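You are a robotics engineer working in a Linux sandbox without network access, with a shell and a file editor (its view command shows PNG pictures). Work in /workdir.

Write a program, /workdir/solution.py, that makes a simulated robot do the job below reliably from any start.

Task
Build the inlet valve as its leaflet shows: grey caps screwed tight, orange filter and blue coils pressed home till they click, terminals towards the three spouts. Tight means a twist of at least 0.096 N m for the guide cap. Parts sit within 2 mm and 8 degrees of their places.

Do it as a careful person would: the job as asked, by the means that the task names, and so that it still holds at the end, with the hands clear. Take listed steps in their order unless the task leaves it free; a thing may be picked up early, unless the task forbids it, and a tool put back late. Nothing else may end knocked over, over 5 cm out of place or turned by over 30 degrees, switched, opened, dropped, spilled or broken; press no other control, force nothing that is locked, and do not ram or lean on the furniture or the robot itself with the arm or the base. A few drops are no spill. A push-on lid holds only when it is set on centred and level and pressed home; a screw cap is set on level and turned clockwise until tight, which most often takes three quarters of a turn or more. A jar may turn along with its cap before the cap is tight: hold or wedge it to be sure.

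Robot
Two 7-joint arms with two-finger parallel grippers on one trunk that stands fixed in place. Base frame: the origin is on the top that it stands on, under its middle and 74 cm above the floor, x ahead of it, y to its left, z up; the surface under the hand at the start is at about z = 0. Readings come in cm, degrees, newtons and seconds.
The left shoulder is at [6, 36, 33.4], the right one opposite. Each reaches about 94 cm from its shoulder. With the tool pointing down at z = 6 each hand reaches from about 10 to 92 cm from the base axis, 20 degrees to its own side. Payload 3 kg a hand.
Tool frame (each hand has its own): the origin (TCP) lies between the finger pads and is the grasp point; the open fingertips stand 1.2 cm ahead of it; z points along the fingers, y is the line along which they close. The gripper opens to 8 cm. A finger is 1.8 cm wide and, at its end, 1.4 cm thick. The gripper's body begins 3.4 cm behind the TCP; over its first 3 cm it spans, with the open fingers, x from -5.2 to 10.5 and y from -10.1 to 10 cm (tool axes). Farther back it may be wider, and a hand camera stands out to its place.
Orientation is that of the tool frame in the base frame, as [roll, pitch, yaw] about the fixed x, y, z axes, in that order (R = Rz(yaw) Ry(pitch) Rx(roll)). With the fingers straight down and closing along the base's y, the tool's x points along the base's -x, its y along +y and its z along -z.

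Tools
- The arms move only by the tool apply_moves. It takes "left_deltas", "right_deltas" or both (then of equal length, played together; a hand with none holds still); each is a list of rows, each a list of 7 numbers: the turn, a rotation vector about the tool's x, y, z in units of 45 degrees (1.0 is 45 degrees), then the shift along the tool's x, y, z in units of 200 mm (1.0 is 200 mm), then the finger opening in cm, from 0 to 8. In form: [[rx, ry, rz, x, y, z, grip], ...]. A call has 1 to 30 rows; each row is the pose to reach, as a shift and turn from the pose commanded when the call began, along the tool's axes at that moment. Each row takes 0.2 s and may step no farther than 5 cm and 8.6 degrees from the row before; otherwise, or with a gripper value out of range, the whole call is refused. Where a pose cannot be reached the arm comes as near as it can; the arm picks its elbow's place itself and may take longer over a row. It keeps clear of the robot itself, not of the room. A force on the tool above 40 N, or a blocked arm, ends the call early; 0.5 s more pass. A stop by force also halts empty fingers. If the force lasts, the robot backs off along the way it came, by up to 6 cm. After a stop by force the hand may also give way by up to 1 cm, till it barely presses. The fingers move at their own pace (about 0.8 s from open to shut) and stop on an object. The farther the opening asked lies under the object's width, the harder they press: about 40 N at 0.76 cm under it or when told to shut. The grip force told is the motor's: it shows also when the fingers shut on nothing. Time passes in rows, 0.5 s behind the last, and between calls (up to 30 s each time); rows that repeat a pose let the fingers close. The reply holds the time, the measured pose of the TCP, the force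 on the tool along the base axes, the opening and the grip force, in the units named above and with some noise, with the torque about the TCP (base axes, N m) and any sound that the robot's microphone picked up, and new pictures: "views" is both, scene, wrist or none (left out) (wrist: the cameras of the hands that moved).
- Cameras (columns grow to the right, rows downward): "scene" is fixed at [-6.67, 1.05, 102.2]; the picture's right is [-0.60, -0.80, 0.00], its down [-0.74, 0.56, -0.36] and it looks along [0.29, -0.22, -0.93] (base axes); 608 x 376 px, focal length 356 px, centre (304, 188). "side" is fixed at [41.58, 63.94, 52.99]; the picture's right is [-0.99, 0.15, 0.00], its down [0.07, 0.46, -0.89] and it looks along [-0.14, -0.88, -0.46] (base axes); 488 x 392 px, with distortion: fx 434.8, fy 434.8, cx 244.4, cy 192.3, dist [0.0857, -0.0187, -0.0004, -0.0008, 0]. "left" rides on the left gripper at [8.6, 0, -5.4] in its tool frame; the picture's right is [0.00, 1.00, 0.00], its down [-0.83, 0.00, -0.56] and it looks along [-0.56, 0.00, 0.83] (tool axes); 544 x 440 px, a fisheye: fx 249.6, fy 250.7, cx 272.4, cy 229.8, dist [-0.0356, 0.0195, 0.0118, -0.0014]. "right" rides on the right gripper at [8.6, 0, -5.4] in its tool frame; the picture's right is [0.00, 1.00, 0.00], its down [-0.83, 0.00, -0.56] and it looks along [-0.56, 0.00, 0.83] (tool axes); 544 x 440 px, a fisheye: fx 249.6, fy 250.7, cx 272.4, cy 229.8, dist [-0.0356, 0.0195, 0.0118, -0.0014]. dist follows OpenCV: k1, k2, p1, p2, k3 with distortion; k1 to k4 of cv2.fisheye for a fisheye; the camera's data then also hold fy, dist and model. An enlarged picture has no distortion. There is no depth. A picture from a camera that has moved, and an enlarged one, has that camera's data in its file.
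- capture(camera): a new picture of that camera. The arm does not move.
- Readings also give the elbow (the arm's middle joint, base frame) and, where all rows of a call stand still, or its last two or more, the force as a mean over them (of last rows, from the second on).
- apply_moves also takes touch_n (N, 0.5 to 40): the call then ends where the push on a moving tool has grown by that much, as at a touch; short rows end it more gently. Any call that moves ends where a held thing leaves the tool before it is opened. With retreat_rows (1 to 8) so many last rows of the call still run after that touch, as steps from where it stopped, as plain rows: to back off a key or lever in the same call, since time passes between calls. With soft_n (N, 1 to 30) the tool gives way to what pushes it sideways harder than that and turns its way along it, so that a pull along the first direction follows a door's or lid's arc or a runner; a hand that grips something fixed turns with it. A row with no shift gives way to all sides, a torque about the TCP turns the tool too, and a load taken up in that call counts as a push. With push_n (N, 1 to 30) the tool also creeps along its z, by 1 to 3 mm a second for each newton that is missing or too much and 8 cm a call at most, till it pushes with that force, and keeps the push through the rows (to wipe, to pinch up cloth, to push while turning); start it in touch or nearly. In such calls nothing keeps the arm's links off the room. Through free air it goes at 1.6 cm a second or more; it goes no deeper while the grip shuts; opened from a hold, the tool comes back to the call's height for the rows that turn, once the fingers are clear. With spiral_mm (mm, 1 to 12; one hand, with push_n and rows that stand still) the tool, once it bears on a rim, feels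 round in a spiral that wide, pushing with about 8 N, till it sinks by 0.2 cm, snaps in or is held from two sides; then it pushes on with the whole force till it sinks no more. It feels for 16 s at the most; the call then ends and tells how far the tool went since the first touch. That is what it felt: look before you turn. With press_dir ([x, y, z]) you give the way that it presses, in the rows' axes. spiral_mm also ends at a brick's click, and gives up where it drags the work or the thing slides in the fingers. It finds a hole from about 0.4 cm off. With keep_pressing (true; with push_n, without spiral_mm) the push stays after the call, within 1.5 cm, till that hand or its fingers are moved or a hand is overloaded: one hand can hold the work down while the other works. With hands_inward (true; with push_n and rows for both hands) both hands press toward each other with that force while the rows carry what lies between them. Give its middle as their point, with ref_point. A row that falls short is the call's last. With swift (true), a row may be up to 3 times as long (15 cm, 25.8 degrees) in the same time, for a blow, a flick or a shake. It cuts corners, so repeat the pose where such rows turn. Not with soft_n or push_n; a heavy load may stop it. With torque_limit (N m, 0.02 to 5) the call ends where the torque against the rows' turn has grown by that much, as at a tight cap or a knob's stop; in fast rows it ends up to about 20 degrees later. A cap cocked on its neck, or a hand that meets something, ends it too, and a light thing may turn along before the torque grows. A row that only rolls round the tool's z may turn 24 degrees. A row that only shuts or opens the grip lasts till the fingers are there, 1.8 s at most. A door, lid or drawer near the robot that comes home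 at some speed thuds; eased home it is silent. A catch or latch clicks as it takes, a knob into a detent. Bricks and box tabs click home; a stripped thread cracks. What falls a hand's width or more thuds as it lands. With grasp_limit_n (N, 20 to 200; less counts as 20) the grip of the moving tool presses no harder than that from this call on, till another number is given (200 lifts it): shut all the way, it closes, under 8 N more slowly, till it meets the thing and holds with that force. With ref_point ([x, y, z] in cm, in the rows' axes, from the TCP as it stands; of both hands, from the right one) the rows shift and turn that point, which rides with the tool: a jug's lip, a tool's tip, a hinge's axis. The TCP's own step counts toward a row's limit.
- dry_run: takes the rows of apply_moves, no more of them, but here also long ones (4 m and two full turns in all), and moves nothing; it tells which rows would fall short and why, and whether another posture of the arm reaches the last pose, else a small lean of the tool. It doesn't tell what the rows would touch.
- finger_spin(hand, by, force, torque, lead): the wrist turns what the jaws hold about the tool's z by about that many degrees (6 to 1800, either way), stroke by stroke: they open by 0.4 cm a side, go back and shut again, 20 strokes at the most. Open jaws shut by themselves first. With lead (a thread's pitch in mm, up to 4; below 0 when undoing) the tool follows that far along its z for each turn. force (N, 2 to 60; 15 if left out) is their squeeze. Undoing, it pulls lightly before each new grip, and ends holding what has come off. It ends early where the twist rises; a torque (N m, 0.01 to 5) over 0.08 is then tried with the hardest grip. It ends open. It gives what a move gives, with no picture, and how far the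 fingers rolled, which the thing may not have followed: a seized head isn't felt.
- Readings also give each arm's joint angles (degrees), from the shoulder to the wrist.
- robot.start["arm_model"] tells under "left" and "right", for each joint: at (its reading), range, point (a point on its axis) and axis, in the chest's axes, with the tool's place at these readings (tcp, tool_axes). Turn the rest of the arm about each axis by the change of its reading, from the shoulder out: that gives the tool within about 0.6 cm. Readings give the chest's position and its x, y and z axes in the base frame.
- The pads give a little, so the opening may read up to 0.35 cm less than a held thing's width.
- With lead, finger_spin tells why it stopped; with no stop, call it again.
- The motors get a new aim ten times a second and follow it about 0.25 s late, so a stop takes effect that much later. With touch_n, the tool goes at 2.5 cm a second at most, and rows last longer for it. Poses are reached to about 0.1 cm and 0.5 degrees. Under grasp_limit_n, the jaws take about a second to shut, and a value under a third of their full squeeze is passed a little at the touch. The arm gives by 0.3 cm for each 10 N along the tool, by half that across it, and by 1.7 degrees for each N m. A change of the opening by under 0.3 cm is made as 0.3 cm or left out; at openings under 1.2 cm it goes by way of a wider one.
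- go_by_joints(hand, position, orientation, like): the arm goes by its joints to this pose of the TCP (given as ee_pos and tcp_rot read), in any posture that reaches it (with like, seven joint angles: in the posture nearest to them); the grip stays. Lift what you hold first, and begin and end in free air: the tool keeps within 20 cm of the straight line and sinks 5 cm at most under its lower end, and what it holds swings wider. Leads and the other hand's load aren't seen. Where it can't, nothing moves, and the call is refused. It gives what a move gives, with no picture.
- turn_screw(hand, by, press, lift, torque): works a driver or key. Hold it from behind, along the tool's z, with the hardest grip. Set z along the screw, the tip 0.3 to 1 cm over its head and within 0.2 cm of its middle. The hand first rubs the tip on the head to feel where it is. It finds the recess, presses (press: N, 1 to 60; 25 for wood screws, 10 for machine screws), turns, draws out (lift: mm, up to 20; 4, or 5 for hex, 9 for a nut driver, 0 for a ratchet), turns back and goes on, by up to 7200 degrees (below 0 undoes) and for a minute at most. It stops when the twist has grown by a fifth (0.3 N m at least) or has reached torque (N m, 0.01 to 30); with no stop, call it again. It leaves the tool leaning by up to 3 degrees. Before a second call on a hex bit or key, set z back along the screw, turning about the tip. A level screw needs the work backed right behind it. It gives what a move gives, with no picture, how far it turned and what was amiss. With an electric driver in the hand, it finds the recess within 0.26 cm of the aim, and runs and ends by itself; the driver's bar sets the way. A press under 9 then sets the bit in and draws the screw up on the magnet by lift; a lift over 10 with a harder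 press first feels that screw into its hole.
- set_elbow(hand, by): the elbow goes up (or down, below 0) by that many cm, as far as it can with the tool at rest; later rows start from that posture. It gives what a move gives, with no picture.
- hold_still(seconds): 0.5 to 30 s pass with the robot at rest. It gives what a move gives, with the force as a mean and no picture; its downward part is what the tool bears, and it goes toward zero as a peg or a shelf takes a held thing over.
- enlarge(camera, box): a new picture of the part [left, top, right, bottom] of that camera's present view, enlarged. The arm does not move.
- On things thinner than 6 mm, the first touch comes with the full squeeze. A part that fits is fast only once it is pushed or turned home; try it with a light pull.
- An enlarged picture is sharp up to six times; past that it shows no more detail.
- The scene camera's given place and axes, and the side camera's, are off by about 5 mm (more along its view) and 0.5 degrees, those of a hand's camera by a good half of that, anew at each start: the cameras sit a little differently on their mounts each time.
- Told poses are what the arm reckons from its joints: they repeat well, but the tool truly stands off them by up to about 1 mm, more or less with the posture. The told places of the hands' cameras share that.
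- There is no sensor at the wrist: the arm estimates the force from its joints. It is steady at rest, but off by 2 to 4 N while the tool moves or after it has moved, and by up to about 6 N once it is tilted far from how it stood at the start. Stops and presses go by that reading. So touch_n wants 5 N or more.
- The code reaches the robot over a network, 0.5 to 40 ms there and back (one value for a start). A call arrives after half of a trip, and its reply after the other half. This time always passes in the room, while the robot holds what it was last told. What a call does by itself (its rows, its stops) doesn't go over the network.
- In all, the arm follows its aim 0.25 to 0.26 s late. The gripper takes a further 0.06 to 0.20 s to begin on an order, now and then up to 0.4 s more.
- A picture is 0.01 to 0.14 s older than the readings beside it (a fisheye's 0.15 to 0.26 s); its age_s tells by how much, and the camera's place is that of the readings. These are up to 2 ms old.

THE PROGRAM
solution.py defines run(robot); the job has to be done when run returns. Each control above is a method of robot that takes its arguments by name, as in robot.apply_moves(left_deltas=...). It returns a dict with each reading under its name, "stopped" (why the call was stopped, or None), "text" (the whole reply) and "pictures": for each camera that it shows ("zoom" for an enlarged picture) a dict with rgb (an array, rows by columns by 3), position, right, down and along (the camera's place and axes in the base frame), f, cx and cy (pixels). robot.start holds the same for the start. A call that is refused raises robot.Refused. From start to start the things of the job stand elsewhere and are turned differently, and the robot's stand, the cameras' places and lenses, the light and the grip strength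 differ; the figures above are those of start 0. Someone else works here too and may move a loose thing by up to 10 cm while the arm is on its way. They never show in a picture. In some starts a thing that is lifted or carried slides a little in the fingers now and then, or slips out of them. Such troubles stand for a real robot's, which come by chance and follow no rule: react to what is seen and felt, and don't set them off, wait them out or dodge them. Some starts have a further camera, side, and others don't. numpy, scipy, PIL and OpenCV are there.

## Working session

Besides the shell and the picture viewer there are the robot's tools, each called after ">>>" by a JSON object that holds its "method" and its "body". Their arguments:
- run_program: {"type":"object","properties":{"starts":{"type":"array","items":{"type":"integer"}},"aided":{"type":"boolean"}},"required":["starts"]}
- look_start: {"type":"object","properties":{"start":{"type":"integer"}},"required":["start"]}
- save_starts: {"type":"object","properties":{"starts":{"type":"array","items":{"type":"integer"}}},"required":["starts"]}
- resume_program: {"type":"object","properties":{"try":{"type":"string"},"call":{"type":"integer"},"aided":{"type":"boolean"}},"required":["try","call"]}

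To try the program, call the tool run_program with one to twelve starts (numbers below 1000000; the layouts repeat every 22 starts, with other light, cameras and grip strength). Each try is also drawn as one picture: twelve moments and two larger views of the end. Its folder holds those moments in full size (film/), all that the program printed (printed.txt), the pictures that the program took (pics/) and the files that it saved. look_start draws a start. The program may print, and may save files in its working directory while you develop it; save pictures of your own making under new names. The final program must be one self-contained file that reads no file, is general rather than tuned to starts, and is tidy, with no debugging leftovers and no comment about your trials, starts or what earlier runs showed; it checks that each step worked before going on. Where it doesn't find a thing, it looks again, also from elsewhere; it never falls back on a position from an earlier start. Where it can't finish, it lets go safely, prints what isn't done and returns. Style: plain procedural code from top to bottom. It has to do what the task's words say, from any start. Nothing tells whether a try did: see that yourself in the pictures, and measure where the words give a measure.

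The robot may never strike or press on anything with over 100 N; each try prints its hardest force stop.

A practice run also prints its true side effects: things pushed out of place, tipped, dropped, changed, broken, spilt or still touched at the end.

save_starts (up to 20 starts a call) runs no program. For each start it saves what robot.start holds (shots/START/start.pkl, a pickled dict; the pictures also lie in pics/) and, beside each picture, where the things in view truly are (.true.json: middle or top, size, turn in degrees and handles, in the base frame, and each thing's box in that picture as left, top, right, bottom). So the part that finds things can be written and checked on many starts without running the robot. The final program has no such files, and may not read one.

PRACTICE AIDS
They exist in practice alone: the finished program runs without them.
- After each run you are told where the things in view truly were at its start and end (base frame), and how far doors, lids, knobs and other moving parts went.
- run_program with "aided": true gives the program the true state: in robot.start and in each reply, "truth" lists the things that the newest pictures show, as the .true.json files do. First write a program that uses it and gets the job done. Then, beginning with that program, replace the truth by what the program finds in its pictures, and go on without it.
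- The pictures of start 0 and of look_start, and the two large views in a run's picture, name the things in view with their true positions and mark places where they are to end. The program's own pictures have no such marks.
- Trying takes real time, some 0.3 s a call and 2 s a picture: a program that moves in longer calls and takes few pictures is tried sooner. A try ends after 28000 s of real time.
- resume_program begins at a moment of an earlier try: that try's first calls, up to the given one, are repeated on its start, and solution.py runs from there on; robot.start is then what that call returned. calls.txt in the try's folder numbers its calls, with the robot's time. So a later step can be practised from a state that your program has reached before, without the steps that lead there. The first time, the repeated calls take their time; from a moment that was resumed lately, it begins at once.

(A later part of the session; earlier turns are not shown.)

```bash
cd /workdir && ls && wc -l src/* dev/*.py && cat mk.sh && cat src/a_geometry.py src/b_motion.py
```

```text
c1.py
dev
e.py
kin.py
m1.py
m2.py
m3.py
m4.py
m5.py
meas.py
mk.sh
mont.py
pics
runs
shots
show.sh
solution.py
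sph.py
src
start0
t1.py
t2.py
t3.py
t4.py
t5.py
t6.py
t7.py
t8.py
t9.py
tools.py
v
xlib.py
  325 src/a_geometry.py
  313 src/b_motion.py
   57 src/c_camera.py
  246 src/d_vision.py
  168 src/e_survey.py
  230 src/f_plan.py
  263 src/g_work.py
   69 dev/collect.py
   20 dev/diag.py
    4 dev/ed.py
   65 dev/harness.py
   50 dev/legs.py
   34 dev/lib.py
   16 dev/maps.py
   57 dev/mock.py
   22 dev/mock0.py
   22 dev/why.py
 1961 total
#!/bin/sh
cd /workdir; cat src/*.py "$@" > solution.py; python -m pyflakes solution.py 2>/dev/null | grep -v "redefinition" | head; python -c "import ast;ast.parse(open('/workdir/solution.py').read())"
"""Builds the inlet valve: filter, diaphragms, plungers, guide caps, coils.

Lengths are in cm and angles in degrees. A pose is a 4 x 4 matrix in the base frame. A thing is a
dict with its kind and its pose; its own frame has the origin in the middle of its underside and z
along its axis. The program maps the bench with the hand cameras, finds each part, stands it up
where that is needed, carries it to the valve, feels it into place and looks at the result.
"""
import heapq
from functools import lru_cache
from itertools import islice, product

import cv2
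import numpy as np
from numpy.linalg import inv, norm
from scipy import ndimage
from scipy.sparse.csgraph import dijkstra
from scipy.spatial.distance import cdist
from scipy.spatial.transform import Rotation

# ---------------------------------------------------------------- the robot

HANDS = ("left", "right")
SHOULDER = {"left": np.array([6.0, 36.0, 33.4]), "right": np.array([6.0, -36.0, 33.4])}
MIRROR = {"left": -1.0, "right": 1.0}
LIMITS = np.array([[-164, 164], [-99, 99], [-164, 164], [6, 174], [-164, 164], [-33, 179], [-209, 119]], float)
LINK_OFFSET = (0, 0, 0, 8.25, -8.25, 0, 8.8)
LINK_LENGTH = (0, 0, 31.6, 0, 38.4, 0, 0)
LINK_TWIST = (0, -1, 1, 1, -1, 1, 1)
TOOL_LENGTH = 20.7
CAMERA = np.array([8.6, 0.0, -5.4])  # in the tool frame
CAMERA_SLANT = 34.3  # of its view to the fingers
PARKED = np.array([0.0, -25.0, 0.0, 100.0, 0.0, 90.0, 0.0])

# Balls that cover an arm: link, centre in the link's frame, radius. The hand's come last.
ARM_BALLS = [
    (0, 0, -7, 0, 6), (0, 0, -3, 0, 6), (0, 0, 0, -11, 6), (0, 0, 0, -17, 6),
    (1, 0, 0, 3, 6), (1, 0, 0, 7, 6), (1, 0, -11, 0, 6), (1, 0, -17, 0, 6),
    (2, 0, 0, -5, 6), (2, 0, 0, -10, 6), (2, 8.25, 6, 0, 6), (2, 8.25, 2, 0, 6),
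    (3, 0, 0, 2, 6), (3, 0, 0, 6, 6), (3, -8.25, 10, 0, 6), (3, -7, 5.5, 0, 6),
    (4, 0, 0, -22, 6), (4, 0, 5, -18, 5), (4, 0, 8, -13, 4), (4, 0, 9, -7, 4), (4, 0, 4.5, 0, 5.5),
    (4, 0, 8, 0, 5), (5, 0, 0, -0.5, 5.2), (5, 8.8, 3.5, 0, 4.8), (5, 8.8, -1.5, 0, 4.8),
    (6, 0, 0, -13.5, 4.7), (6, 0, 5.5, -12.5, 3.2), (6, 0, -5.5, -12.5, 3.2)]
HAND_BALLS = [(6, 0, y, z, 3.1) for y in (-7.5, -3.75, 0, 3.75, 7.5) for z in (-5.7, -8.2)] + [
    (6, -3.2, 0, -7.5, 2.8), (6, 8.8, 0, -5.8, 2.2), (6, 5, 0, -8.5, 1.5),
    (6, 0, -4.5, -1, 2.4), (6, 0, 4.5, -1, 2.4), (6, 0, 0, 1.1, 2.3)]
BALLS = np.array(ARM_BALLS + HAND_BALLS, float)
BALL_LINK = BALLS[:, 0].astype(int)
OF_HAND = np.arange(len(BALLS)) >= len(ARM_BALLS)
BALL_PAIRS = np.nonzero((BALL_LINK[None] - BALL_LINK[:, None] >= 4)
                        | (OF_HAND[None] & (np.arange(len(BALLS)) < 19)[:, None]))

# ---------------------------------------------------------------- shapes

# A solid is an upright prism: centre x, y, half sides x, y, corner radius, bore radius, foot, top, colour.
# A ROUGH one only stands for the room that something takes up: its edges are not looked for.
PLAIN, GREY, DARK, LIGHT, ORANGE, BLUE, WOOD, BENCH, ROUGH = range(9)


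def drum(radius, foot, top, colour=PLAIN, bore=0.0, x=0.0, y=0.0):
    return x, y, 0, 0, radius, bore, foot, top, colour


def block(xs, ys, zs, colour=PLAIN, corner=0.0, bore=0.0):
    return (np.mean(xs), np.mean(ys), np.ptp(xs) / 2 - corner, np.ptp(ys) / 2 - corner, corner, bore,
            min(zs), max(zs), colour)


SEATS = (5.2, 0.0, -5.2)
INLET = 5.6
SHAPES = {kind: np.array(solids, float) for kind, solids in {
    "filter": [drum(0.95, 0, 1.3), drum(1.2, 1.3, 1.5, ORANGE),
               block((-0.75, 0.75), (-0.2, 0.2), (1.5, 2.8), ORANGE)],
    "diaphragm": [drum(1.2, 0, 0.3, DARK), drum(0.6, 0.3, 1.3, LIGHT, bore=0.42)],
    "plunger": [drum(0.35, 0, 2.6), drum(0.235, 2.6, 3.2)],
    "cap": [drum(1.79, 0, 0.95, GREY, bore=1.5), drum(1.79, 0.95, 1.2, GREY), drum(1.1, 1.2, 1.8, GREY),
            drum(0.575, 1.8, 4.65, GREY)],
    "coil": [block((-0.75, 0.75), (-1.62, 1.62), (0, 2.8), LIGHT, bore=0.6),
             block((-1.4, 1.4), (-1.5, 1.5), (0.12, 2.68), BLUE, corner=0.3, bore=0.6),
             block((1.4, 1.9), (-1.1, 1.1), (1.2, 2.37), BLUE),
             block((1.9, 2.8), (0.23, 0.87), (1.76, 1.84)), block((1.9, 2.8), (-0.87, -0.23), (1.76, 1.84))],
    "rack": [block((-6, 6), (-1.6, 1.6), (0, 1.0), WOOD)],
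    "valve": [block((-5.1, 7.93), (-10.82, 10.82), (0, 1.02), LIGHT),
              block((-0.72, 0.72), (-8, 8), (1, 2.51)), block((0, INLET - 1.1), (-0.72, 0.72), (1, 2.51)),
              drum(1.33, 1, 4.34, bore=1.0, x=INLET)]
    + [block((-1, 1), (8 * side, 10.6 * side), (1, 2.9), ROUGH) for side in (-1, 1)]
    + [solid for y in SEATS for solid in (
        drum(1.7, 1, 2.9, y=y), drum(1.43, 2.9, 3.58, bore=1.23, y=y), drum(0.36, 3.12, 3.13, DARK, y=y),
        block((-4.3, -1.5), (y - 0.55, y + 0.55), (1.3, 2.5), ROUGH))],
    "stand": [block((-11, 7.5), (-4.5, 4.5), (0, 12), corner=2)]
    + [solid for y in (-36, 36) for solid in (
        drum(7.4, 0, 4, x=6, y=y), drum(6.6, 4, 14, x=6, y=y),
        block((-10, 5), (y - 9.8, y + 9.8), (0, 3), corner=1),
        block((-9, 5), (y - 7.5, y + 7.5), (3, 12), corner=3))],
}.items()}
CAMERA_POLE = np.array([[0.0, 0.0, 10.0], [-20.0, 0.0, 85.0]])


def hand_solids(opening):
    """The gripper in its tool frame; the two fingertips come first."""
    half = opening / 2
    fingers = [block((-x, x), (side * (half + inner), side * (half + outer)), zs)
               for x, inner, outer, zs in ((0.88, 0, 1.45, (-0.55, 1.2)), (0.95, 0.75, 2.05, (-1.4, -0.55)),
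                                           (1.05, 0.75, 2.65, (-3.4, -1.4))) for side in (-1, 1)]
    return np.array(fingers + [block((-2.6, 2.6), (-10.2, 10.2), (-10.3, -3.4), corner=1),
                               block((-5.2, -2.6), (-2.5, 2.5), (-10, -4.6)),
                               block((6.8, 10.6), (-1.5, 1.5), (-7.8, -3.8)),
                               block((2.6, 6.8), (-0.6, 0.6), (-10.3, -6))])


# ---------------------------------------------------------------- what is known at present

X, Y, Z = np.eye(3)
robot = None
now = {}  # the latest readings
asked = {}  # the opening asked of each hand
refused = {hand: [] for hand in HANDS}  # postures that the robot would not go to
held = {}  # the part that a hand holds, with its pose in the tool frame
lenses = {}  # a first picture of each hand's camera, for its data
mount = {}  # how far each hand's camera sits off its told place
bench_tint = {}  # the colour of the bench in each hand's camera
things = []  # the valve, the rack and the parts that lie about or are fitted
bench = {}  # the map: the walls, and whatever else stands on the bench
usable = []  # the hands whose cameras are calibrated; the first one builds the valve


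class Trouble(Exception):
    """A step that did not work out and may be tried again."""


# ---------------------------------------------------------------- geometry

def dot(a, b):
    return (a * b).sum(-1)


def unit(v):
    return v / (norm(v, axis=-1, keepdims=True) + 1e-12)


def angle_between(a, b):
    return np.degrees(np.arccos(np.clip(dot(unit(a), unit(b)), -1, 1)))


def pose(place=(0, 0, 0), axes=np.eye(3)):
    result = np.eye(4)
    result[:3, :3], result[:3, 3] = axes, place
    return result


def turn(axis, degrees):
    return pose(axes=Rotation.from_rotvec(axis * degrees, degrees=True).as_matrix())


def spin_of(change):
    return Rotation.from_matrix(change[:3, :3]).as_rotvec(degrees=True)


def carry(frame, points):
    return np.asarray(points) @ frame[:3, :3].T + frame[:3, 3]


def raised(frame, height):
    return pose(height * Z) @ frame


def pointing_down(yaw, lean=0.0):
    """The tool's attitude with its camera towards yaw; a lean above zero lowers the camera."""
    return turn(Z, yaw) @ turn(X, 180) @ turn(Y, -lean)


def distances(solids, points):
    """The signed distance of each point to each solid."""
    off = points[..., None, :2] - solids[:, :2]
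    out = np.abs(off) - solids[:, 2:4]
    ox, oy = out[..., 0], out[..., 1]
    side = np.hypot(np.maximum(ox, 0), np.maximum(oy, 0)) + np.minimum(np.maximum(ox, oy), 0) - solids[:, 4]
    side = np.where(solids[:, 5] > 0, np.maximum(side, solids[:, 5] - np.hypot(off[..., 0], off[..., 1])), side)
    up = np.maximum(solids[:, 6] - points[..., None, 2], points[..., None, 2] - solids[:, 7])
    return np.hypot(np.maximum(side, 0), np.maximum(up, 0)) + np.minimum(np.maximum(side, up), 0)


def edges_of(solids, spacing):
    """Points along the edges of solids, each with the edge's direction."""
    rows = []
    for x, y, hx, hy, radius, bore, foot, top, _ in solids:
        rim = []
        for r, ax, ay in ((radius, hx, hy), (bore, 0, 0)):
            count = 4 * int(np.ceil(np.pi * r / 2 / spacing))
            for a in (np.arange(count) + 0.5) * 2 * np.pi / max(count, 1):
                c, s = np.cos(a), np.sin(a)
                rim.append((r * c + ax * np.sign(c), r * s + ay * np.sign(s), -s, c))
        for side in (-1, 1):
            rim += [(t, side * (hy + radius), 1, 0) for t in spread(-hx, hx, spacing)]
            rim += [(side * (hx + radius), t, 0, 1) for t in spread(-hy, hy, spacing)]
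        rows += [(x + u, y + v, z, du, dv, 0) for u, v, du, dv in rim for z in (foot, top)]
        if radius == 0:
            rows += [(x + u, y + v, z, 0, 0, 1) for u in (-hx, hx) for v in (-hy, hy)
                     for z in spread(foot, top, spacing)]
    return np.array(rows)


def spread(low, high, spacing):
    count = int(np.ceil((high - low) / spacing))
    return low + (np.arange(count) + 0.5) * (high - low) / max(count, 1)


def corners_of(solids):
    return np.array([(x + u * (hx + 0.7 * r), y + v * (hy + 0.7 * r), z) for x, y, hx, hy, r, _, foot, top, _ in solids
                     for u in (-1, 1) for v in (-1, 1) for z in (foot, top)])


HULLS = {kind: np.vstack([edges_of(solids, 0.5)[:, :3], corners_of(solids)]) for kind, solids in SHAPES.items()}
MIDDLES = {kind: (hull.min(0) + hull.max(0)) / 2 for kind, hull in HULLS.items()}
HALVES = {kind: np.ptp(hull, axis=0) / 2 for kind, hull in HULLS.items()}
RADII = {kind: norm(hull - MIDDLES[kind], axis=1).max() for kind, hull in HULLS.items()}


def middle(thing):
    return carry(thing["pose"], MIDDLES[thing["kind"]])


def resting(kind, attitude, place, floor=0.0):
    """The pose of a part in this attitude that touches the floor, its middle over place."""
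    centre = carry(attitude, MIDDLES[kind])
    return pose((place[0] - centre[0], place[1] - centre[1], floor - carry(attitude, HULLS[kind])[:, 2].min())) @ attitude


def tilt_of(thing):
    return angle_between(thing["pose"][:3, 2], Z)


# ---------------------------------------------------------------- kinematics

LINKS = np.array([pose(offset * X) @ turn(X, 90 * twist) @ pose(length * Z)
                  for offset, twist, length in zip(LINK_OFFSET, LINK_TWIST, LINK_LENGTH)])


def joint_signs(hand):
    m = MIRROR[hand]
    return np.array([m, 1, m, -1, m, -1, m])


def link_frames(hand, joints):
    """Axes and origins of the seven links for each posture; the last is the tool's."""
    angles = np.radians(np.atleast_2d(joints) * joint_signs(hand) + [0, 0, 0, 0, 0, 180, 180])
    turns = np.zeros((len(angles), 7, 4, 4)) + np.eye(4)
    turns[..., 0, 0] = turns[..., 1, 1] = np.cos(angles)
    turns[..., 1, 0], turns[..., 0, 1] = np.sin(angles), -np.sin(angles)
    frames = LINKS @ turns
    for j in range(1, 7):
        frames[:, j] = frames[:, j - 1] @ frames[:, j]
    frames[:, 6, :, 3] += TOOL_LENGTH * frames[:, 6, :, 2]
    return frames[..., :3, :3], frames[..., :3, 3] + SHOULDER[hand]


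def tool_at(hand, joints):
    axes, origins = link_frames(hand, joints)
    return pose(origins[0, 6], axes[0, 6])


def postures(hand, goal):
    """The postures that reach a pose, for all settings of the last joint in steps."""
    last = np.tile(np.arange(LIMITS[6, 0] + 2, LIMITS[6, 1], 5.0), 4)
    wrist_side = np.repeat([1, 1, -1, -1], len(last) // 4)
    shoulder_side = np.repeat([1, -1, 1, -1], len(last) // 4)
    t7 = np.radians(MIRROR[hand] * last + 180)[:, None]
    x6, y6 = np.cos(t7) * goal[:3, 0] - np.sin(t7) * goal[:3, 1], -goal[:3, 2]
    span = goal[:3, 3] + TOOL_LENGTH * y6 - LINK_OFFSET[6] * x6 - SHOULDER[hand]
    length = norm(span, axis=1)
    upper, fore = np.hypot(LINK_LENGTH[2], LINK_OFFSET[3]), np.hypot(LINK_LENGTH[4], LINK_OFFSET[3])
    upper_bend, fore_bend = np.arctan2(LINK_OFFSET[3], LINK_LENGTH[2]), np.arctan2(LINK_OFFSET[3], LINK_LENGTH[4])
    with np.errstate(invalid="ignore"):
        t4 = np.arccos((upper ** 2 + fore ** 2 - length ** 2) / (2 * upper * fore)) - np.pi - upper_bend - fore_bend
        beta = np.arccos((fore ** 2 + length ** 2 - upper ** 2) / (2 * fore * length)) + fore_bend
        dx, dy = dot(span, x6), dot(span, y6)
        t6 = np.pi / 2 - np.arctan2(dy, dx) - wrist_side * np.arccos(length * np.cos(beta) / np.hypot(dx, dy))
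    s6, c6, s4, c4 = (f(t)[:, None] for t in (t6, t4) for f in (np.sin, np.cos))
    z5, x5 = s6 * x6 + c6 * y6, c6 * x6 - s6 * y6
    x4 = -unit(span - dot(span, z5)[:, None] * z5)
    z4 = np.cross(x4, z5)
    z3, x3 = s4 * x4 + c4 * z5, c4 * x4 - s4 * z5
    angles = np.stack([np.arctan2(shoulder_side * z3[:, 1], shoulder_side * z3[:, 0]),
                       shoulder_side * np.arccos(np.clip(z3[:, 2], -1, 1)),
                       np.arctan2(-shoulder_side * z4[:, 2], -shoulder_side * x3[:, 2]), t4,
                       np.arctan2(-dot(x5, z4), dot(x5, x4)), t6 - np.pi, t7[:, 0]], 1)
    joints = (np.degrees(angles) * joint_signs(hand) + 180) % 360 - 180
    joints[:, 6] = last
    return joints[leeway(joints) > 0]


def leeway(joints):
    """How far the tightest joint is from the end of its range."""
    return np.minimum(joints - LIMITS[:, 0], LIMITS[:, 1] - joints).min(-1)


def jacobians(hand, axes, origins):
    """How the tool moves for each joint; a radian of its turn counts as 20 cm."""
    spins = axes[..., 2] * joint_signs(hand)[:, None]
    return np.concatenate([np.cross(spins, origins[:, 6:] - origins), 20 * spins], -1)


def follow(hand, joints, goal):
    """Where postures end when the tool goes straight to a pose nearby, and how far each falls short."""
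    for _ in range(4):
        axes, origins = link_frames(hand, joints)
        spin = np.cross(axes[:, 6].transpose(0, 2, 1), goal[:3, :3].T).sum(1) / 2
        short = np.hstack([goal[:3, 3] - origins[:, 6], 20 * spin])
        rates = jacobians(hand, axes, origins)
        step = rates @ np.linalg.solve(rates.transpose(0, 2, 1) @ rates + 0.5 * np.eye(6), short[..., None])
        joints = joints + np.degrees(np.clip(step[..., 0], -0.3, 0.3))
    return joints, norm(short, axis=1)


def tool(hand):
    return pose(now[hand + "_ee_pos"], Rotation.from_euler("xyz", now[hand + "_tcp_rot"], degrees=True).as_matrix())


def joints_of(hand):
    return np.array(now[hand + "_joint angles"], float)


def other(hand):
    return HANDS[1 - HANDS.index(hand)]




# ---------------------------------------------------------------- clearance

MAP_CORNER = np.array([-15.0, -100.0, 0.0])
MAP_CELLS = (106, 150, 45)  # of 1 cm each
TALLEST = 28  # what is taken to stand wherever the bench top has not been seen
HOVER = 14.0  # the height of the TCP between two steps
HOVERS = (HOVER, 12.0)  # the lower one is for where the wrist can't bend enough


def free_space(points):
    """How far points are from the walls and from the foreign things on the bench."""
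    cells = np.moveaxis(points - MAP_CORNER, -1, 0)
    mapped = ndimage.map_coordinates(bench["distance"], cells, order=1, mode="nearest")
    return np.minimum(mapped, np.minimum(points[..., 1] - bench["side wall"], bench["far wall"] - points[..., 0]))


def balls_at(hand, joints):
    axes, origins = link_frames(hand, joints)
    return origins[:, BALL_LINK] + np.einsum("nkij,kj->nki", axes[:, BALL_LINK], BALLS[:, 1:4])


def arm_gaps(hand, joints, other_joints, swinging):
    """For each posture: how near the arm comes to the room and to the robot, and how near the hand to the room.

    A swing by the joints has to keep farther from the other arm than a glide.
    """
    centres, radii = balls_at(hand, joints), BALLS[:, 4]
    first, second = BALL_PAIRS
    own = norm(centres[:, first] - centres[:, second], axis=-1) - radii[first] - radii[second]
    partner = cdist(centres.reshape(-1, 3), balls_at(other(hand), other_joints)[0]) - radii
    pole = CAMERA_POLE[1] - CAMERA_POLE[0]
    along = np.clip(dot(centres - CAMERA_POLE[0], pole) / dot(pole, pole), 0, 1)
    fixed = np.minimum(partner.min(-1).reshape(centres.shape[:2]) - (4 if swinging else 0.5),
                       norm(centres - CAMERA_POLE[0] - along[..., None] * pole, axis=-1) - 5.5) - radii
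    drums = [drum(RADII[thing["kind"]], 0, top_of(thing), PLAIN, 0, *middle(thing)[:2]) for thing in things]
    room, low = np.minimum(free_space(centres), centres[..., 2]), (centres[..., 2] < 24) & (BALL_LINK >= 2)
    room[low] = np.minimum(room[low], distances(np.vstack([SHAPES["stand"]] + drums), centres[low]).min(-1))
    room = room - radii
    gaps = [own.min(1) + 0.5, fixed.min(1), room[:, (BALL_LINK >= 2) & ~OF_HAND].min(1)]
    gaps += [np.abs(np.atleast_2d(joints) - posture)[:, :6].max(1) / 4 - 2 for posture in refused[hand] if swinging]
    return np.min(gaps, 0), room[:, OF_HAND].min(1)


def top_of(thing):
    return (HULLS[thing["kind"]] @ thing["pose"][2, :3]).max() + thing["pose"][2, 3]


@lru_cache(maxsize=None)
def hand_model(opening):
    """The gripper's solids, its body with a margin, and points on their edges."""
    solids = hand_solids(opening)
    solids[6:, 2:4] += 0.25
    solids[6:, 6:8] += (-0.25, 0.25)
    return solids, np.vstack([edges_of(solids[:6], 0.6)[:, :3], corners_of(solids), edges_of(solids[6:], 1.2)[:, :3]])


def gap_between(solids, points, frame, thing):
    """How near a body, given by solids and points in its own frame, comes to a thing; 2 cm at the most."""
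    kind = thing["kind"]
    change = inv(thing["pose"]) @ frame
    local = carry(change, points)
    near = local[(np.abs(local - MIDDLES[kind]) < HALVES[kind] + 2).all(1)]
    back = carry(inv(change), HULLS[kind])
    back = back[((back > points.min(0) - 2) & (back < points.max(0) + 2)).all(1)]
    return min(distances(SHAPES[kind], near).min(initial=2), distances(solids, back).min(initial=2))


def hand_gap(frame, opening, obstacles):
    """How near the gripper comes to the room and to these things on its way down to a pose."""
    solids, points = hand_model(round(opening, 1))
    placed = carry(frame, points)
    if placed[:, 2].min() < 0.1:
        return -1.0
    gap = min(free_space(placed).min() - 0.3, distances(SHAPES["stand"], placed).min() - 0.5)
    for thing in obstacles:
        if gap > 0 and norm(middle(thing) - frame[:3, 3]) < RADII[thing["kind"]] + 15:
            gap = min([gap] + [gap_between(solids, points, raised(frame, up), thing) for up in (0, 1)])
    return gap


# ---------------------------------------------------------------- planning the arm's way

def steps_between(start, goal, shift, degrees):
    """Poses along the straight way, each within a shift and a turn of the one before."""
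    move, spin = goal[:3, 3] - start[:3, 3], spin_of(inv(start) @ goal)
    count = int(max(1, np.ceil(norm(move) / shift), np.ceil(norm(spin) / degrees)))
    return [pose(move * k / count) @ start @ turn(spin, k / count) for k in range(1, count + 1)]


def reach(hand, way):
    """The cost and the posture in which to begin a pass along straight lines through these poses.

    The hand's own room at the last of several poses is left to a closer check.
    """
    joints = postures(hand, way[0])
    joints = joints[(leeway(joints) > 4) & (joints[:, 3] < 163)]
    passed = [joints[::1 + len(joints) // 30]]
    for start, goal in zip(way, way[1:]):
        joints, good = passed[-1], np.ones(len(passed[-1]), bool)
        for frame in steps_between(start, goal, 8, 25):
            joints, short = follow(hand, joints, frame)
            good &= (short < 0.05) & (leeway(joints) > 1.5)
        passed = [joints[good] for joints in passed + [joints]]
    if not len(passed[0]):
        return np.inf, None
    passed = np.array(passed)
    arm, own = np.moveaxis([arm_gaps(hand, joints, PARKED, swinging=k == 0) for k, joints in enumerate(passed)], 1, 0)
    agility = np.linalg.svd(jacobians(hand, *link_frames(hand, passed.reshape(-1, 7))), compute_uv=False)[:, -1]
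    cost = (np.abs(passed[0] - joints_of(hand)).max(1) / 120 + np.maximum(0, 5 - arm.min(0)) ** 2 / 5
            + np.maximum(0, 15 - leeway(passed).min(0)) ** 2 / 60 + np.maximum(0, passed[0, :, 3] - 158) / 3
            + np.maximum(0, 7 - agility.reshape(len(passed), -1).min(0)) ** 2 / 5)
    cost[(arm.min(0) < 0.6) | (own[:max(1, len(way) - 1)].min(0) < 0.6)] = np.inf
    return cost.min(), passed[0, cost.argmin()]


def change_cost(hand):
    """The cost of having to park the other arm first."""
    return 1.5 if np.abs(joints_of(other(hand)) - PARKED).max() > 8 else 0.0


def cheapest(acts, *checks):
    """The act that costs about the least. Each check adds its cost, and is made only where it may matter."""
    queue = sorted((act["cost"] + change_cost(act["hand"]), 0, number * 0.618 % 1, number) for number, act in enumerate(acts))
    best, worth_trying = None, np.inf
    while queue and queue[0][0] < worth_trying:
        cost, passed, order, number = heapq.heappop(queue)
        more = checks[passed](acts[number])
        acts[number]["cost"] += more
        worth_trying -= 0.05 if passed else 0
        if passed + 1 < len(checks):
            heapq.heappush(queue, (cost + more - 0.5, passed + 1, order, number))
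        elif cost + more < np.inf and (best is None or cost + more < best[0]):
            best = cost + more, acts[number]
            worth_trying = min(worth_trying, cost + more - 0.5)


def add_way(act, ways):
    """Gives an act the best of these ways, each with its cost, and the posture to begin it in."""
    least = np.inf
    if (leeway(postures(act["hand"], ways[0][1][-1])) > 1.5).any():
        for cost, way in sorted(ways, key=lambda choice: choice[0]):
            more, posture = reach(act["hand"], way) if cost + 2 < least else (np.inf, None)
            if cost + more < least:
                least = cost + more
                act.update(way=way, posture=posture)
    return least


def add_descent(act):
    """Plans the way down to a goal on the bench; near a shoulder the hand may have to glide in from outside."""
    goal = act["goal"]
    outward = min(((goal[:3, 3] - shoulder) * (1, 1, 0) for shoulder in SHOULDER.values()), key=norm)
    ways = [((HOVER - height) / 3, [raised(goal, height - goal[2, 3]), goal]) for height in (*HOVERS, 9)]
    if norm(outward) < 30:
        ways += [(cost + 1.5, [pose(9 * unit(outward)) @ way[0], *way]) for cost, way in ways]
    return add_way(act, ways)


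def add_sighting(act):
    """Plans the way down to a goal on the valve, by a pose from which the camera sees the target steeply."""
    goal, ways = act["goal"], []
    for height in HOVERS:
        over = raised(goal, height - goal[2, 3])
        sight = act["target"] - carry(over, CAMERA)
        for slant in np.radians([6, 18, 31]):
            ray = goal[:3, :3] @ (-np.sin(slant), 0, np.cos(slant))
            ways.append((2 * slant + (HOVER - height) / 4, [pose(sight - ray * sight[2] / ray[2]) @ over, over, goal]))
    return add_way(act, ways)


def joint_line(start, goal):
    return np.linspace(start, goal, int(np.abs(goal - start).max() / 3) + 2)


def route(hand, goal, margin):
    """Postures through which the arm can swing from where it is to the goal posture, or None."""
    ends, resting_arm = np.array([joints_of(hand), goal]), joints_of(other(hand))
    end_gaps = np.minimum(*arm_gaps(hand, ends, resting_arm, swinging=True))

    def clear(joints):
        away = np.abs(joints[:, None] - ends).max(-1)
        wanted = np.minimum(margin, (end_gaps - 0.3 + 0.05 * away).min(1))
        gaps = np.minimum(*arm_gaps(hand, joints, resting_arm, swinging=True))
        return (gaps >= wanted) & ((leeway(joints) > 3) | (away.min(1) < 9))

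    if clear(joint_line(*ends)).all():
        return [goal]
    stops = [PARKED[None], (PARKED + ends) / 2]
    for joints in ends[:, None]:
        for _ in range(5):
            joints = follow(hand, joints, raised(tool_at(hand, joints), 7))[0]
            stops.append(joints)
    stops = np.vstack(stops)
    chance = np.random.default_rng()
    for scatter in (20, 45):
        share = chance.random((200, 1))
        mixed = share * chance.choice(stops, 200) + (1 - share) * chance.choice(stops, 200)
        stops = np.vstack([stops, np.clip(mixed + chance.normal(0, scatter, mixed.shape), *(LIMITS + (8, -8)).T)])
    stops = np.vstack([ends, stops[clear(stops) & (stops[:, 3] < 160)]])
    cost = np.abs(stops[:, None] - stops).max(-1) + norm(stops[:, None] - stops, axis=-1) / 2 + 30
    checked = set()
    for _ in range(1500):
        towards = dijkstra(cost, indices=1, return_predecessors=True)[1]
        if towards[0] < 0:
            break
        path = [0]
        while path[-1] != 1:
            path.append(towards[path[-1]])
        for leg in zip(path, path[1:]):
            if leg not in checked and not clear(joint_line(*stops[list(leg)])).all():
                cost[leg] = cost[leg[::-1]] = 0
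                break
            checked.add(leg)
        else:
            return list(stops[path[1:]])
    return None


def short_legs(hand, start, goal):
    """Splits a swing into legs on which the tool neither strays far from the straight line nor sinks."""
    places = link_frames(hand, joint_line(start, goal))[1][:, 6]
    stray = norm(places - np.linspace(places[0], places[-1], len(places)), axis=1).max()
    if stray < 15 and places[:, 2].min() > min(places[0, 2], places[-1, 2]) - 3:
        return [goal]
    half = (start + goal) / 2
    return short_legs(hand, start, half) + short_legs(hand, half, goal)


# ---------------------------------------------------------------- moving

def command(name, **arguments):
    try:
        reply = getattr(robot, name)(**arguments)
    except robot.Refused as refusal:
        raise Trouble(f"{name} was refused: {refusal}")
    now.update(reply, settled=name in ("hold_still", "capture", "enlarge"))
    return reply


def rows_for(hand, frames):
    changes = [inv(tool(hand)) @ frame for frame in frames]
    return {hand + "_deltas": [[*map(float, spin_of(change) / 45), *map(float, change[:3, 3] / 20), float(asked[hand])]
                               for change in changes]}


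def glide(hand, goal, pace=3.0, **options):
    """Takes the tool straight to a pose, pace cm a row."""
    pace = max(pace, norm(goal[:3, 3] - tool(hand)[:3, 3]) / 29)
    return command("apply_moves", **rows_for(hand, steps_between(tool(hand), goal, pace, 8)), **options)


def move(hand, goal, **options):
    """A glide that is to meet nothing."""
    if glide(hand, goal, **options)["stopped"]:
        raise Trouble(f"the {hand} hand was {now['stopped']}")


def lower(hand, goal):
    """A glide down among the things, which ends at a light touch."""
    move(hand, goal, pace=1.0, touch_n=8)


def stand(hand, rows, **options):
    """Rows that keep the pose, for the fingers or for a push."""
    return command("apply_moves", **rows_for(hand, [tool(hand)] * rows), **options)


def set_opening(hand, opening, **options):
    asked[hand] = opening
    return stand(hand, 1, **options)


def rise(hand, height):
    if tool(hand)[2, 3] < height - 0.5:
        move(hand, raised(tool(hand), height - tool(hand)[2, 3]))


def swing(hand, goal):
    """Takes the arm to a posture by its joints."""
    for _ in range(4):
        if np.abs(joints_of(hand) - goal).max() < 1:
            return
        if any(np.array_equal(goal, posture) for posture in refused[hand][-1:]):
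            break
        stops = route(hand, goal, 2.5) or route(hand, goal, 1.2) or route(hand, goal, 0.5)
        if stops is None:
            break
        for stop in [end for leg in zip([joints_of(hand)] + stops, stops) for end in short_legs(hand, *leg)]:
            frame = tool_at(hand, stop)
            angles = Rotation.from_matrix(frame[:3, :3]).as_euler("xyz", degrees=True)
            try:
                reply = command("go_by_joints", hand=hand, position=frame[:3, 3].tolist(), orientation=angles.tolist(),
                                like=stop.tolist())
            except Trouble:
                refused[hand].append(stop)
                break
            if reply["stopped"]:
                raise Trouble(f"the {hand} arm was stopped on its way: {reply['stopped']}")
            if np.abs(joints_of(hand) - stop).max() > 15:
                break
        else:
            return
    raise Trouble(f"the {hand} arm finds no way to the posture planned")


def travel(hand, goal):
    """Parks the other arm and takes this one to a posture."""
    if change_cost(hand):
        swing(other(hand), PARKED)
    swing(hand, goal)
```

```bash
cd /workdir && cat src/c_camera.py src/d_vision.py
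```

```text
# ---------------------------------------------------------------- cameras

def view_of(picture, hand):
    """A hand camera's picture with the pose at which the camera is told to be."""
    told = pose(picture["position"], np.column_stack([picture[axis] for axis in ("right", "down", "along")]))
    return dict(picture, hand=hand, told=told, tool=tool(hand), opening=now[hand + "_opening"])


def camera_of(view):
    return view["told"] @ mount[view["hand"]]


def pixels(view, points, camera=None):
    """Where points of the base frame show in a picture."""
    camera = camera_of(view) if camera is None else camera
    local = (points - camera[:3, 3]) @ camera[:3, :3]
    if view.get("model") == "fisheye":
        angle = np.minimum(np.arctan2(np.hypot(local[..., :1], local[..., 1:2]), local[..., 2:]), 1.5)
        flat = unit(local[..., :2]) * angle * np.polyval([*view["dist"][::-1], 1], angle ** 2)
    else:
        flat = local[..., :2] / np.maximum(local[..., 2:], 0.1)
    return flat * (view["f"], view.get("fy", view["f"])) + (view["cx"], view["cy"])


def sample(image, places):
    """The image's values at a grid of pixel places, zero outside of it."""
    if not places.size:
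        return np.zeros(places.shape[:2] + image.shape[2:])
    return cv2.remap(image, places.astype(np.float32), None, cv2.INTER_LINEAR)


def let_settle():
    """Waits till a picture shows the arm at rest."""
    if not now["settled"]:
        command("hold_still", seconds=0.5)


def wide_view(hand):
    let_settle()
    view = view_of(command("capture", camera=hand)["pictures"][hand], hand)
    if hand not in bench_tint:
        learn_bench_tint(view)
    return view


def close_view(hand, point, radius):
    """An enlarged picture of what lies within a radius of a point."""
    let_settle()
    lens = lenses[hand]
    camera = tool(hand) @ inv(lens["tool"]) @ lens["told"] @ mount[hand]
    half = lens["f"] * np.arctan(radius / norm(point - camera[:3, 3]))
    size = np.array(lens["rgb"].shape[1::-1]) - 1.0
    centre = np.clip(pixels(lens, point, camera), half, size - half)
    return view_of(command("enlarge", camera=hand, box=[*map(float, centre - half), *map(float, centre + half)])
                   ["pictures"]["zoom"], hand)


# ---------------------------------------------------------------- colours and edges

def tints(view):
    """For each pixel its brightness, how green and how warm it is, all as logarithms."""
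    red, green, blue = np.moveaxis(np.log(cv2.GaussianBlur(view["rgb"].astype(np.float32), (0, 0), 1.2) + 4), -1, 0)
    return green, green - (red + blue) / 2, (red - blue) / 2


def learn_bench_tint(view):
    """Takes the green of the bench from a wide view, with the grey gripper at its lower edge for comparison."""
    bright, green, warm = tints(view)
    rows, columns = bright.shape
    gripper = np.s_[rows - 25:rows - 5, columns // 2 - 50:columns // 2 + 50]
    chosen = (green > np.median(green[gripper]) + 0.05) & (np.abs(warm - np.median(warm[gripper])) < 0.2) & (bright > 3.4)
    bench_tint[view["hand"]] = np.median(green[chosen]), np.median(warm[chosen])


def above(values, limit, softness):
    return 0.5 + 0.5 * np.tanh((values - limit) / softness)


def colour_maps(view):
    """How much each pixel looks like each of the colours; PLAIN is anything but the bench."""
    if "colours" not in view:
        bright, green, warm = tints(view)
        warm = warm - bench_tint[view["hand"]][1]
        green = green - bench_tint[view["hand"]][0] - 0.1 * warm
        blue, reddish = above(-warm, 0.17, 0.05), above(warm, 0.26, 0.04)
        pale = (1 - blue) * (1 - reddish)
        top = pale * above(-np.abs(green - 0.02), -0.07, 0.02) * above(bright, 3.0, 0.2)
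        share = cv2.blur(top, (91, 91)) + 1e-3
        bright = bright - (cv2.blur(top * bright, (91, 91)) + 1e-3 * np.median(bright)) / share
        orange = reddish * above(-green, 0.14, 0.05)
        light = above(bright, 0.4, 0.15)
        view["colours"] = np.stack([1 - top, (pale - top) * (1 - light), (1 - top) * above(-bright, 0.35, 0.2),
                                    (pale - top) * above(bright, 0.15, 0.15), orange, blue, reddish - orange, top])
    return view["colours"]


def slopes(view, scale, blur):
    """The picture's gradients across and down, for brightness and tint."""
    small = cv2.resize(view["rgb"].astype(np.float32), None, fx=scale, fy=scale, interpolation=cv2.INTER_AREA)
    logs = np.log(cv2.GaussianBlur(small, (0, 0), blur) + 12)
    mean = logs.mean(-1, keepdims=True)
    mixed = mean + 2.5 * (logs - mean)
    return cv2.Sobel(mixed, -1, 1, 0, scale=1 / 8), cv2.Sobel(mixed, -1, 0, 1, scale=1 / 8)


def edge_maps(view, scale):
    """How plainly an edge passes near each pixel, for eight directions."""
    across, down = slopes(view, scale, 0.6)
    xx, xy, yy = dot(across, across), dot(across, down), dot(down, down)
    total = xx + yy + 2 * np.median(xx + yy) + 0.04 ** 2
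    maps = [np.maximum((xx - yy) * np.cos(a) + 2 * xy * np.sin(a), 0) / total for a in np.arange(8) * np.pi / 4]
    return np.stack([cv2.GaussianBlur(layer.astype(np.float32) ** 2, (0, 0), 0.7) for layer in maps])


# ---------------------------------------------------------------- what a thing looks like

def hidden(points, eye, solids):
    """Which points the solids hide from the eye."""
    ways, gone = unit(eye - points), np.full(len(points), 0.04)
    covered, open_rays = np.zeros(len(points), bool), np.arange(len(points))
    for least_step in np.linspace(0.04, 0.35, 36):
        if not len(open_rays):
            break
        gaps = distances(solids, points[open_rays] + gone[open_rays, None] * ways[open_rays]).min(-1)
        covered[open_rays] = gaps < -0.012
        gone[open_rays] += np.maximum(gaps, least_step)
        open_rays = open_rays[(gaps >= -0.012) & (gone[open_rays] < 12)]
    return covered


def outline(kind, eye, spacing):
    """The points and directions of the edges that are seen of a thing from a place in its own frame."""
    solids = SHAPES[kind][SHAPES[kind][:, 8] != ROUGH]
    rows = [edges_of(solids, spacing)]
    for x, y, hx, hy, radius, _, foot, top, _ in solids:
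        away = np.hypot(eye[0] - x, eye[1] - y)
        if 0 < radius < away:
            for a in np.arctan2(eye[1] - y, eye[0] - x) + np.array([-1, 1]) * np.arccos(radius / away):
                c, s = np.cos(a), np.sin(a)
                rows.append([(x + radius * c + hx * np.sign(c), y + radius * s + hy * np.sign(s), z, 0, 0, 1)
                             for z in spread(foot, top, spacing)])
    rows = np.vstack(rows)
    rows = rows[np.abs(dot(rows[:, 3:], unit(eye - rows[:, :3]))) < 0.93]
    rows = rows[~hidden(rows[:, :3], eye, SHAPES[kind])]
    return rows[:, :3], rows[:, 3:]


@lru_cache(maxsize=None)
def template(kind, eye):
    """A thing as seen from a place: its outline, and points of its faces and around it with their colours."""
    eye, size = np.array(eye), RADII[kind]
    toward = unit(MIDDLES[kind] - eye)
    side = unit(np.cross(toward, (0.3, 0.5, 0.81)))
    grid = np.linspace(-1.3 * size, 1.3 * size, 22)
    plane = (MIDDLES[kind] + grid[:, None, None] * side + grid[:, None] * np.cross(toward, side)).reshape(-1, 3)
    ways = unit(plane - eye)
    points, nearest = plane - 1.3 * size * ways, np.full(len(plane), np.inf)
    for _ in range(20):
        gaps = distances(SHAPES[kind], points)
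        nearest = np.minimum(nearest, gaps.min(1))
        points = points + ways * np.clip(gaps.min(1), 0, size)[:, None]
    face, ring = nearest < 0.03, (nearest > 0.08 * size) & (nearest < 0.3 * size)
    colours = np.concatenate([SHAPES[kind][gaps.argmin(1)[face], 8] % ROUGH, np.full(ring.sum(), BENCH)])
    weights = np.concatenate([np.full(face.sum(), 0.35 / face.sum()), np.full(ring.sum(), 0.25 / ring.sum())])
    return *outline(kind, eye, 0.12 * np.sqrt(size) + 0.02 * size), np.vstack([points[face], plane[ring]]), colours, weights


def attitudes_of(*rests):
    """For each tilt about y, roll about the thing's axis, range of yaw and handicap: the attitudes."""
    return [(turn(Z, yaw) @ turn(Y, tilt) @ turn(Z, roll), handicap)
            for tilt, roll, yaws, handicap in rests for yaw in range(0, yaws, 10)]


RESTS = {"filter": attitudes_of((0, 0, 180, 0), (79, 90, 360, 0.05), (79, 0, 360, 0.05), (109, 0, 360, 0.05),
                                (127, 90, 360, 0.05)),
         "diaphragm": attitudes_of((0, 0, 1, 0), (121, 0, 360, 0.05), (180, 0, 1, 0.05)),
         "plunger": attitudes_of((0, 0, 1, 0.05), (90, 0, 360, 0.05)),
         "cap": attitudes_of((0, 0, 1, 0), (110.5, 0, 360, 0), (95, 0, 360, 0.02)),
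         "coil": attitudes_of((0, 0, 360, 0), (90, 90, 360, 0.05), (90, -90, 360, 0.05), (90, 180, 360, 0.05)),
         "rack": [(turn(Z, yaw), 0) for yaw in range(-90, 90, 5)],
         "valve": [(turn(Z, yaw), 0) for yaw in range(0, 360, 4)]}


def normals_of(view, points, ways):
    """Where edge points show in a picture, and the directions across the edge there."""
    places = pixels(view, points)
    along = unit(pixels(view, points + 0.01 * ways) - places)
    return places, np.column_stack([along[:, 1], -along[:, 0]])


def search(view, kind, place, radius, floor=0.0):
    """The score and pose of the best match for a thing that rests within a radius of a place."""
    eye = camera_of(view)[:3, 3]
    place = np.array([place[0], place[1], floor + HALVES[kind].min()])
    rate = (pixels(view, place + np.array([X, Y])) - pixels(view, place)).T
    zoom = np.sqrt(abs(np.linalg.det(rate)))
    scale = min(1.0, round(16 / np.sqrt(RADII[kind]) / zoom, 1) or 0.1)
    half = int(radius * zoom * scale) + 1
    if ("layers", scale) not in view:
        colours = [cv2.resize(layer, None, fx=scale, fy=scale, interpolation=cv2.INTER_AREA) for layer in colour_maps(view)]
        view["layers", scale] = np.vstack([colours, edge_maps(view, scale)]).astype(np.float32)
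    padded = np.pad(view["layers", scale], [(0, 0)] + [(2 * half + 1, 2 * half + 1)] * 2)
    windows = np.lib.stride_tricks.sliding_window_view(padded, (2 * half + 1, 2 * half + 1), axis=(1, 2))
    best = -1.0, None
    for attitude, handicap in RESTS[kind]:
        frame = resting(kind, attitude, place, floor)
        towards = unit(carry(inv(frame), eye) - MIDDLES[kind])
        seen_from = MIDDLES[kind] + unit(np.round(towards * min(7, 14 / RADII[kind]))) * 2 ** (round(2 * np.log2(norm(eye - place))) / 2)
        points, ways, faces, colours, weights = template(kind, tuple(seen_from))
        places, normals = normals_of(view, carry(frame, points), ways @ frame[:3, :3].T)
        layers = np.concatenate([8 + np.round(np.arctan2(normals[:, 1], normals[:, 0]) * 8 / np.pi) % 8,
                                 np.where((colours == BENCH) & (floor > 0), PLAIN, colours)])
        places = (np.vstack([places, pixels(view, carry(frame, faces))]) + 0.5) * scale + half + 1
        u, v = np.clip(places, 0, np.array(windows.shape[2:0:-1]) - 1).astype(int).T
        weights = np.concatenate([np.full(len(points), 0.6 / len(points)), weights]).astype(np.float32)
        scores = np.tensordot(weights, windows[layers.astype(int), v, u], 1) - handicap
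        if scores.max() > best[0]:
            shift = (np.array(np.unravel_index(scores.argmax(), scores.shape))[::-1] - half) / scale
            best = scores.max(), pose((*np.linalg.solve(rate, shift), 0)) @ frame
    return best


# ---------------------------------------------------------------- fitting a thing to its edges

def edge_offsets(view, places, normals, width):
    """How far along each normal the likeliest edge lies, and how much it is trusted."""
    if "slopes" not in view:
        view["slopes"] = np.dstack(slopes(view, 1, 1.2))
        view["grain"] = 2 * np.median(norm(view["slopes"], axis=-1)) + 0.004
    offsets = np.linspace(-2.5, 2.5, 41) * width
    along = np.column_stack([-normals[:, 1], normals[:, 0]])
    probes = places[:, None] + offsets[:, None] * normals[:, None]
    found = sum(sample(view["slopes"], probes + step * along[:, None]) for step in (-2, 0, 2)) / 3
    across, down = found[..., :3], found[..., 3:]
    strength = norm(across * normals[:, None, :1] + down * normals[:, None, 1:], axis=-1)
    aslant = norm(across * along[:, None, :1] + down * along[:, None, 1:], axis=-1)
    before, here, after = strength[:, :-2], strength[:, 1:-1], strength[:, 2:]
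    plain = (here > before) & (here >= after) & (here > 2 * aslant[:, 1:-1]) & (here > view["grain"])
    appeal = plain * np.sqrt(here) * np.exp(-0.5 * (offsets[1:-1] / width) ** 2)
    chosen = np.arange(len(places)), appeal.argmax(1)
    peak = 0.5 * (before - after)[chosen] / np.minimum((before - 2 * here + after)[chosen], -1e-9)
    trust = plain[chosen] * np.minimum(1, here[chosen] / (5 * view["grain"]))
    return offsets[1:-1][chosen[1]] + np.clip(peak, -1, 1) * width / 8, trust


def seen_edges(view, thing):
    """The edges of a thing that a picture shows, with the gripper and the things around it in the way."""
    eye, kind = camera_of(view)[:3, 3], thing["kind"]
    points, ways = outline(kind, carry(inv(thing["pose"]), eye), 0.07 * np.sqrt(RADII[kind]))
    placed = carry(thing["pose"], points)
    places = pixels(view, placed)
    shown = ((places > 3) & (places < np.array(view["rgb"].shape[1::-1]) - 4)).all(1)
    covers = [(hand_solids(view["opening"]), view["tool"])] + [
        (SHAPES[near["kind"]], near["pose"]) for near in things
        if near is not thing and norm(middle(near) - middle(thing)) < RADII[kind] + RADII[near["kind"]] + 2]
    for solids, frame in covers:
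        shown[shown] = ~hidden(carry(inv(frame), placed[shown]), carry(inv(frame), eye), solids)
    return points[shown], ways[shown]


def small_change(values):
    return pose(values[:3]) @ turn(values[3:6], 1)


def fit(views, thing, leeways, widths=(0.2, 0.12, 0.07, 0.04, 0.03), axes=np.eye(3), camera_leeways=(0,) * 6):
    """Moves a thing's pose onto its edges in the pictures and tells what share of them is then met.

    The leeways are how far it is likely to be off in shift and turn along the given axes, and how much
    it may be squashed along their y. With camera leeways the mount of the camera is fitted too.
    """
    hand, pivot = views[0]["hand"], pose(middle(thing), axes)
    local, first_mount = inv(pivot) @ thing["pose"], mount[hand]
    sizes = np.array([*leeways, 0][:7] + [*camera_leeways], float)
    steps = 0.01 * np.diag(sizes)[sizes > 0]
    values = np.zeros(len(sizes))

    def placed(trial):
        return pivot @ small_change(trial) @ np.diag([1, 1 + trial[6], 1, 1]) @ local, first_mount @ small_change(trial[7:])

    for number, width in enumerate(widths):
        if number % 3 == 0:
            edges = [seen_edges(view, thing) for view in views]
        for _ in range(3):
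            trials = [placed(values + step) for step in steps]
            rates, misses, trusts = [], [], []
            for view, (points, ways) in zip(views, edges):
                zoom = view["f"] / norm(pivot[:3, 3] - view["told"][:3, 3])
                band = max(width * zoom, 1.2)
                places, normals = normals_of(view, carry(thing["pose"], points), ways @ thing["pose"][:3, :3].T)
                offsets, trust = edge_offsets(view, places, normals, band)
                rates.append(np.transpose([dot(pixels(view, carry(frame, points), view["told"] @ lens) - places, normals)
                                           for frame, lens in trials]) / (0.01 * band))
                misses.append(offsets / band)
                trusts.append(trust)
            rates, misses, trusts = map(np.concatenate, (rates, misses, trusts))
            weighted = rates.T * 0.3 * trusts / (1 + (misses / 0.7) ** 2)
            values = values + 100 * steps.T @ np.linalg.solve(weighted @ rates + np.eye(len(steps)),
                                                              weighted @ misses - values[sizes > 0] / sizes[sizes > 0])
            thing["pose"], mount[hand] = placed(values)
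    thing["pose"] = pivot @ small_change(values) @ local
    return np.sum((trusts > 0) & (np.abs(misses) < 1.3)) / (len(misses) + 5)
```

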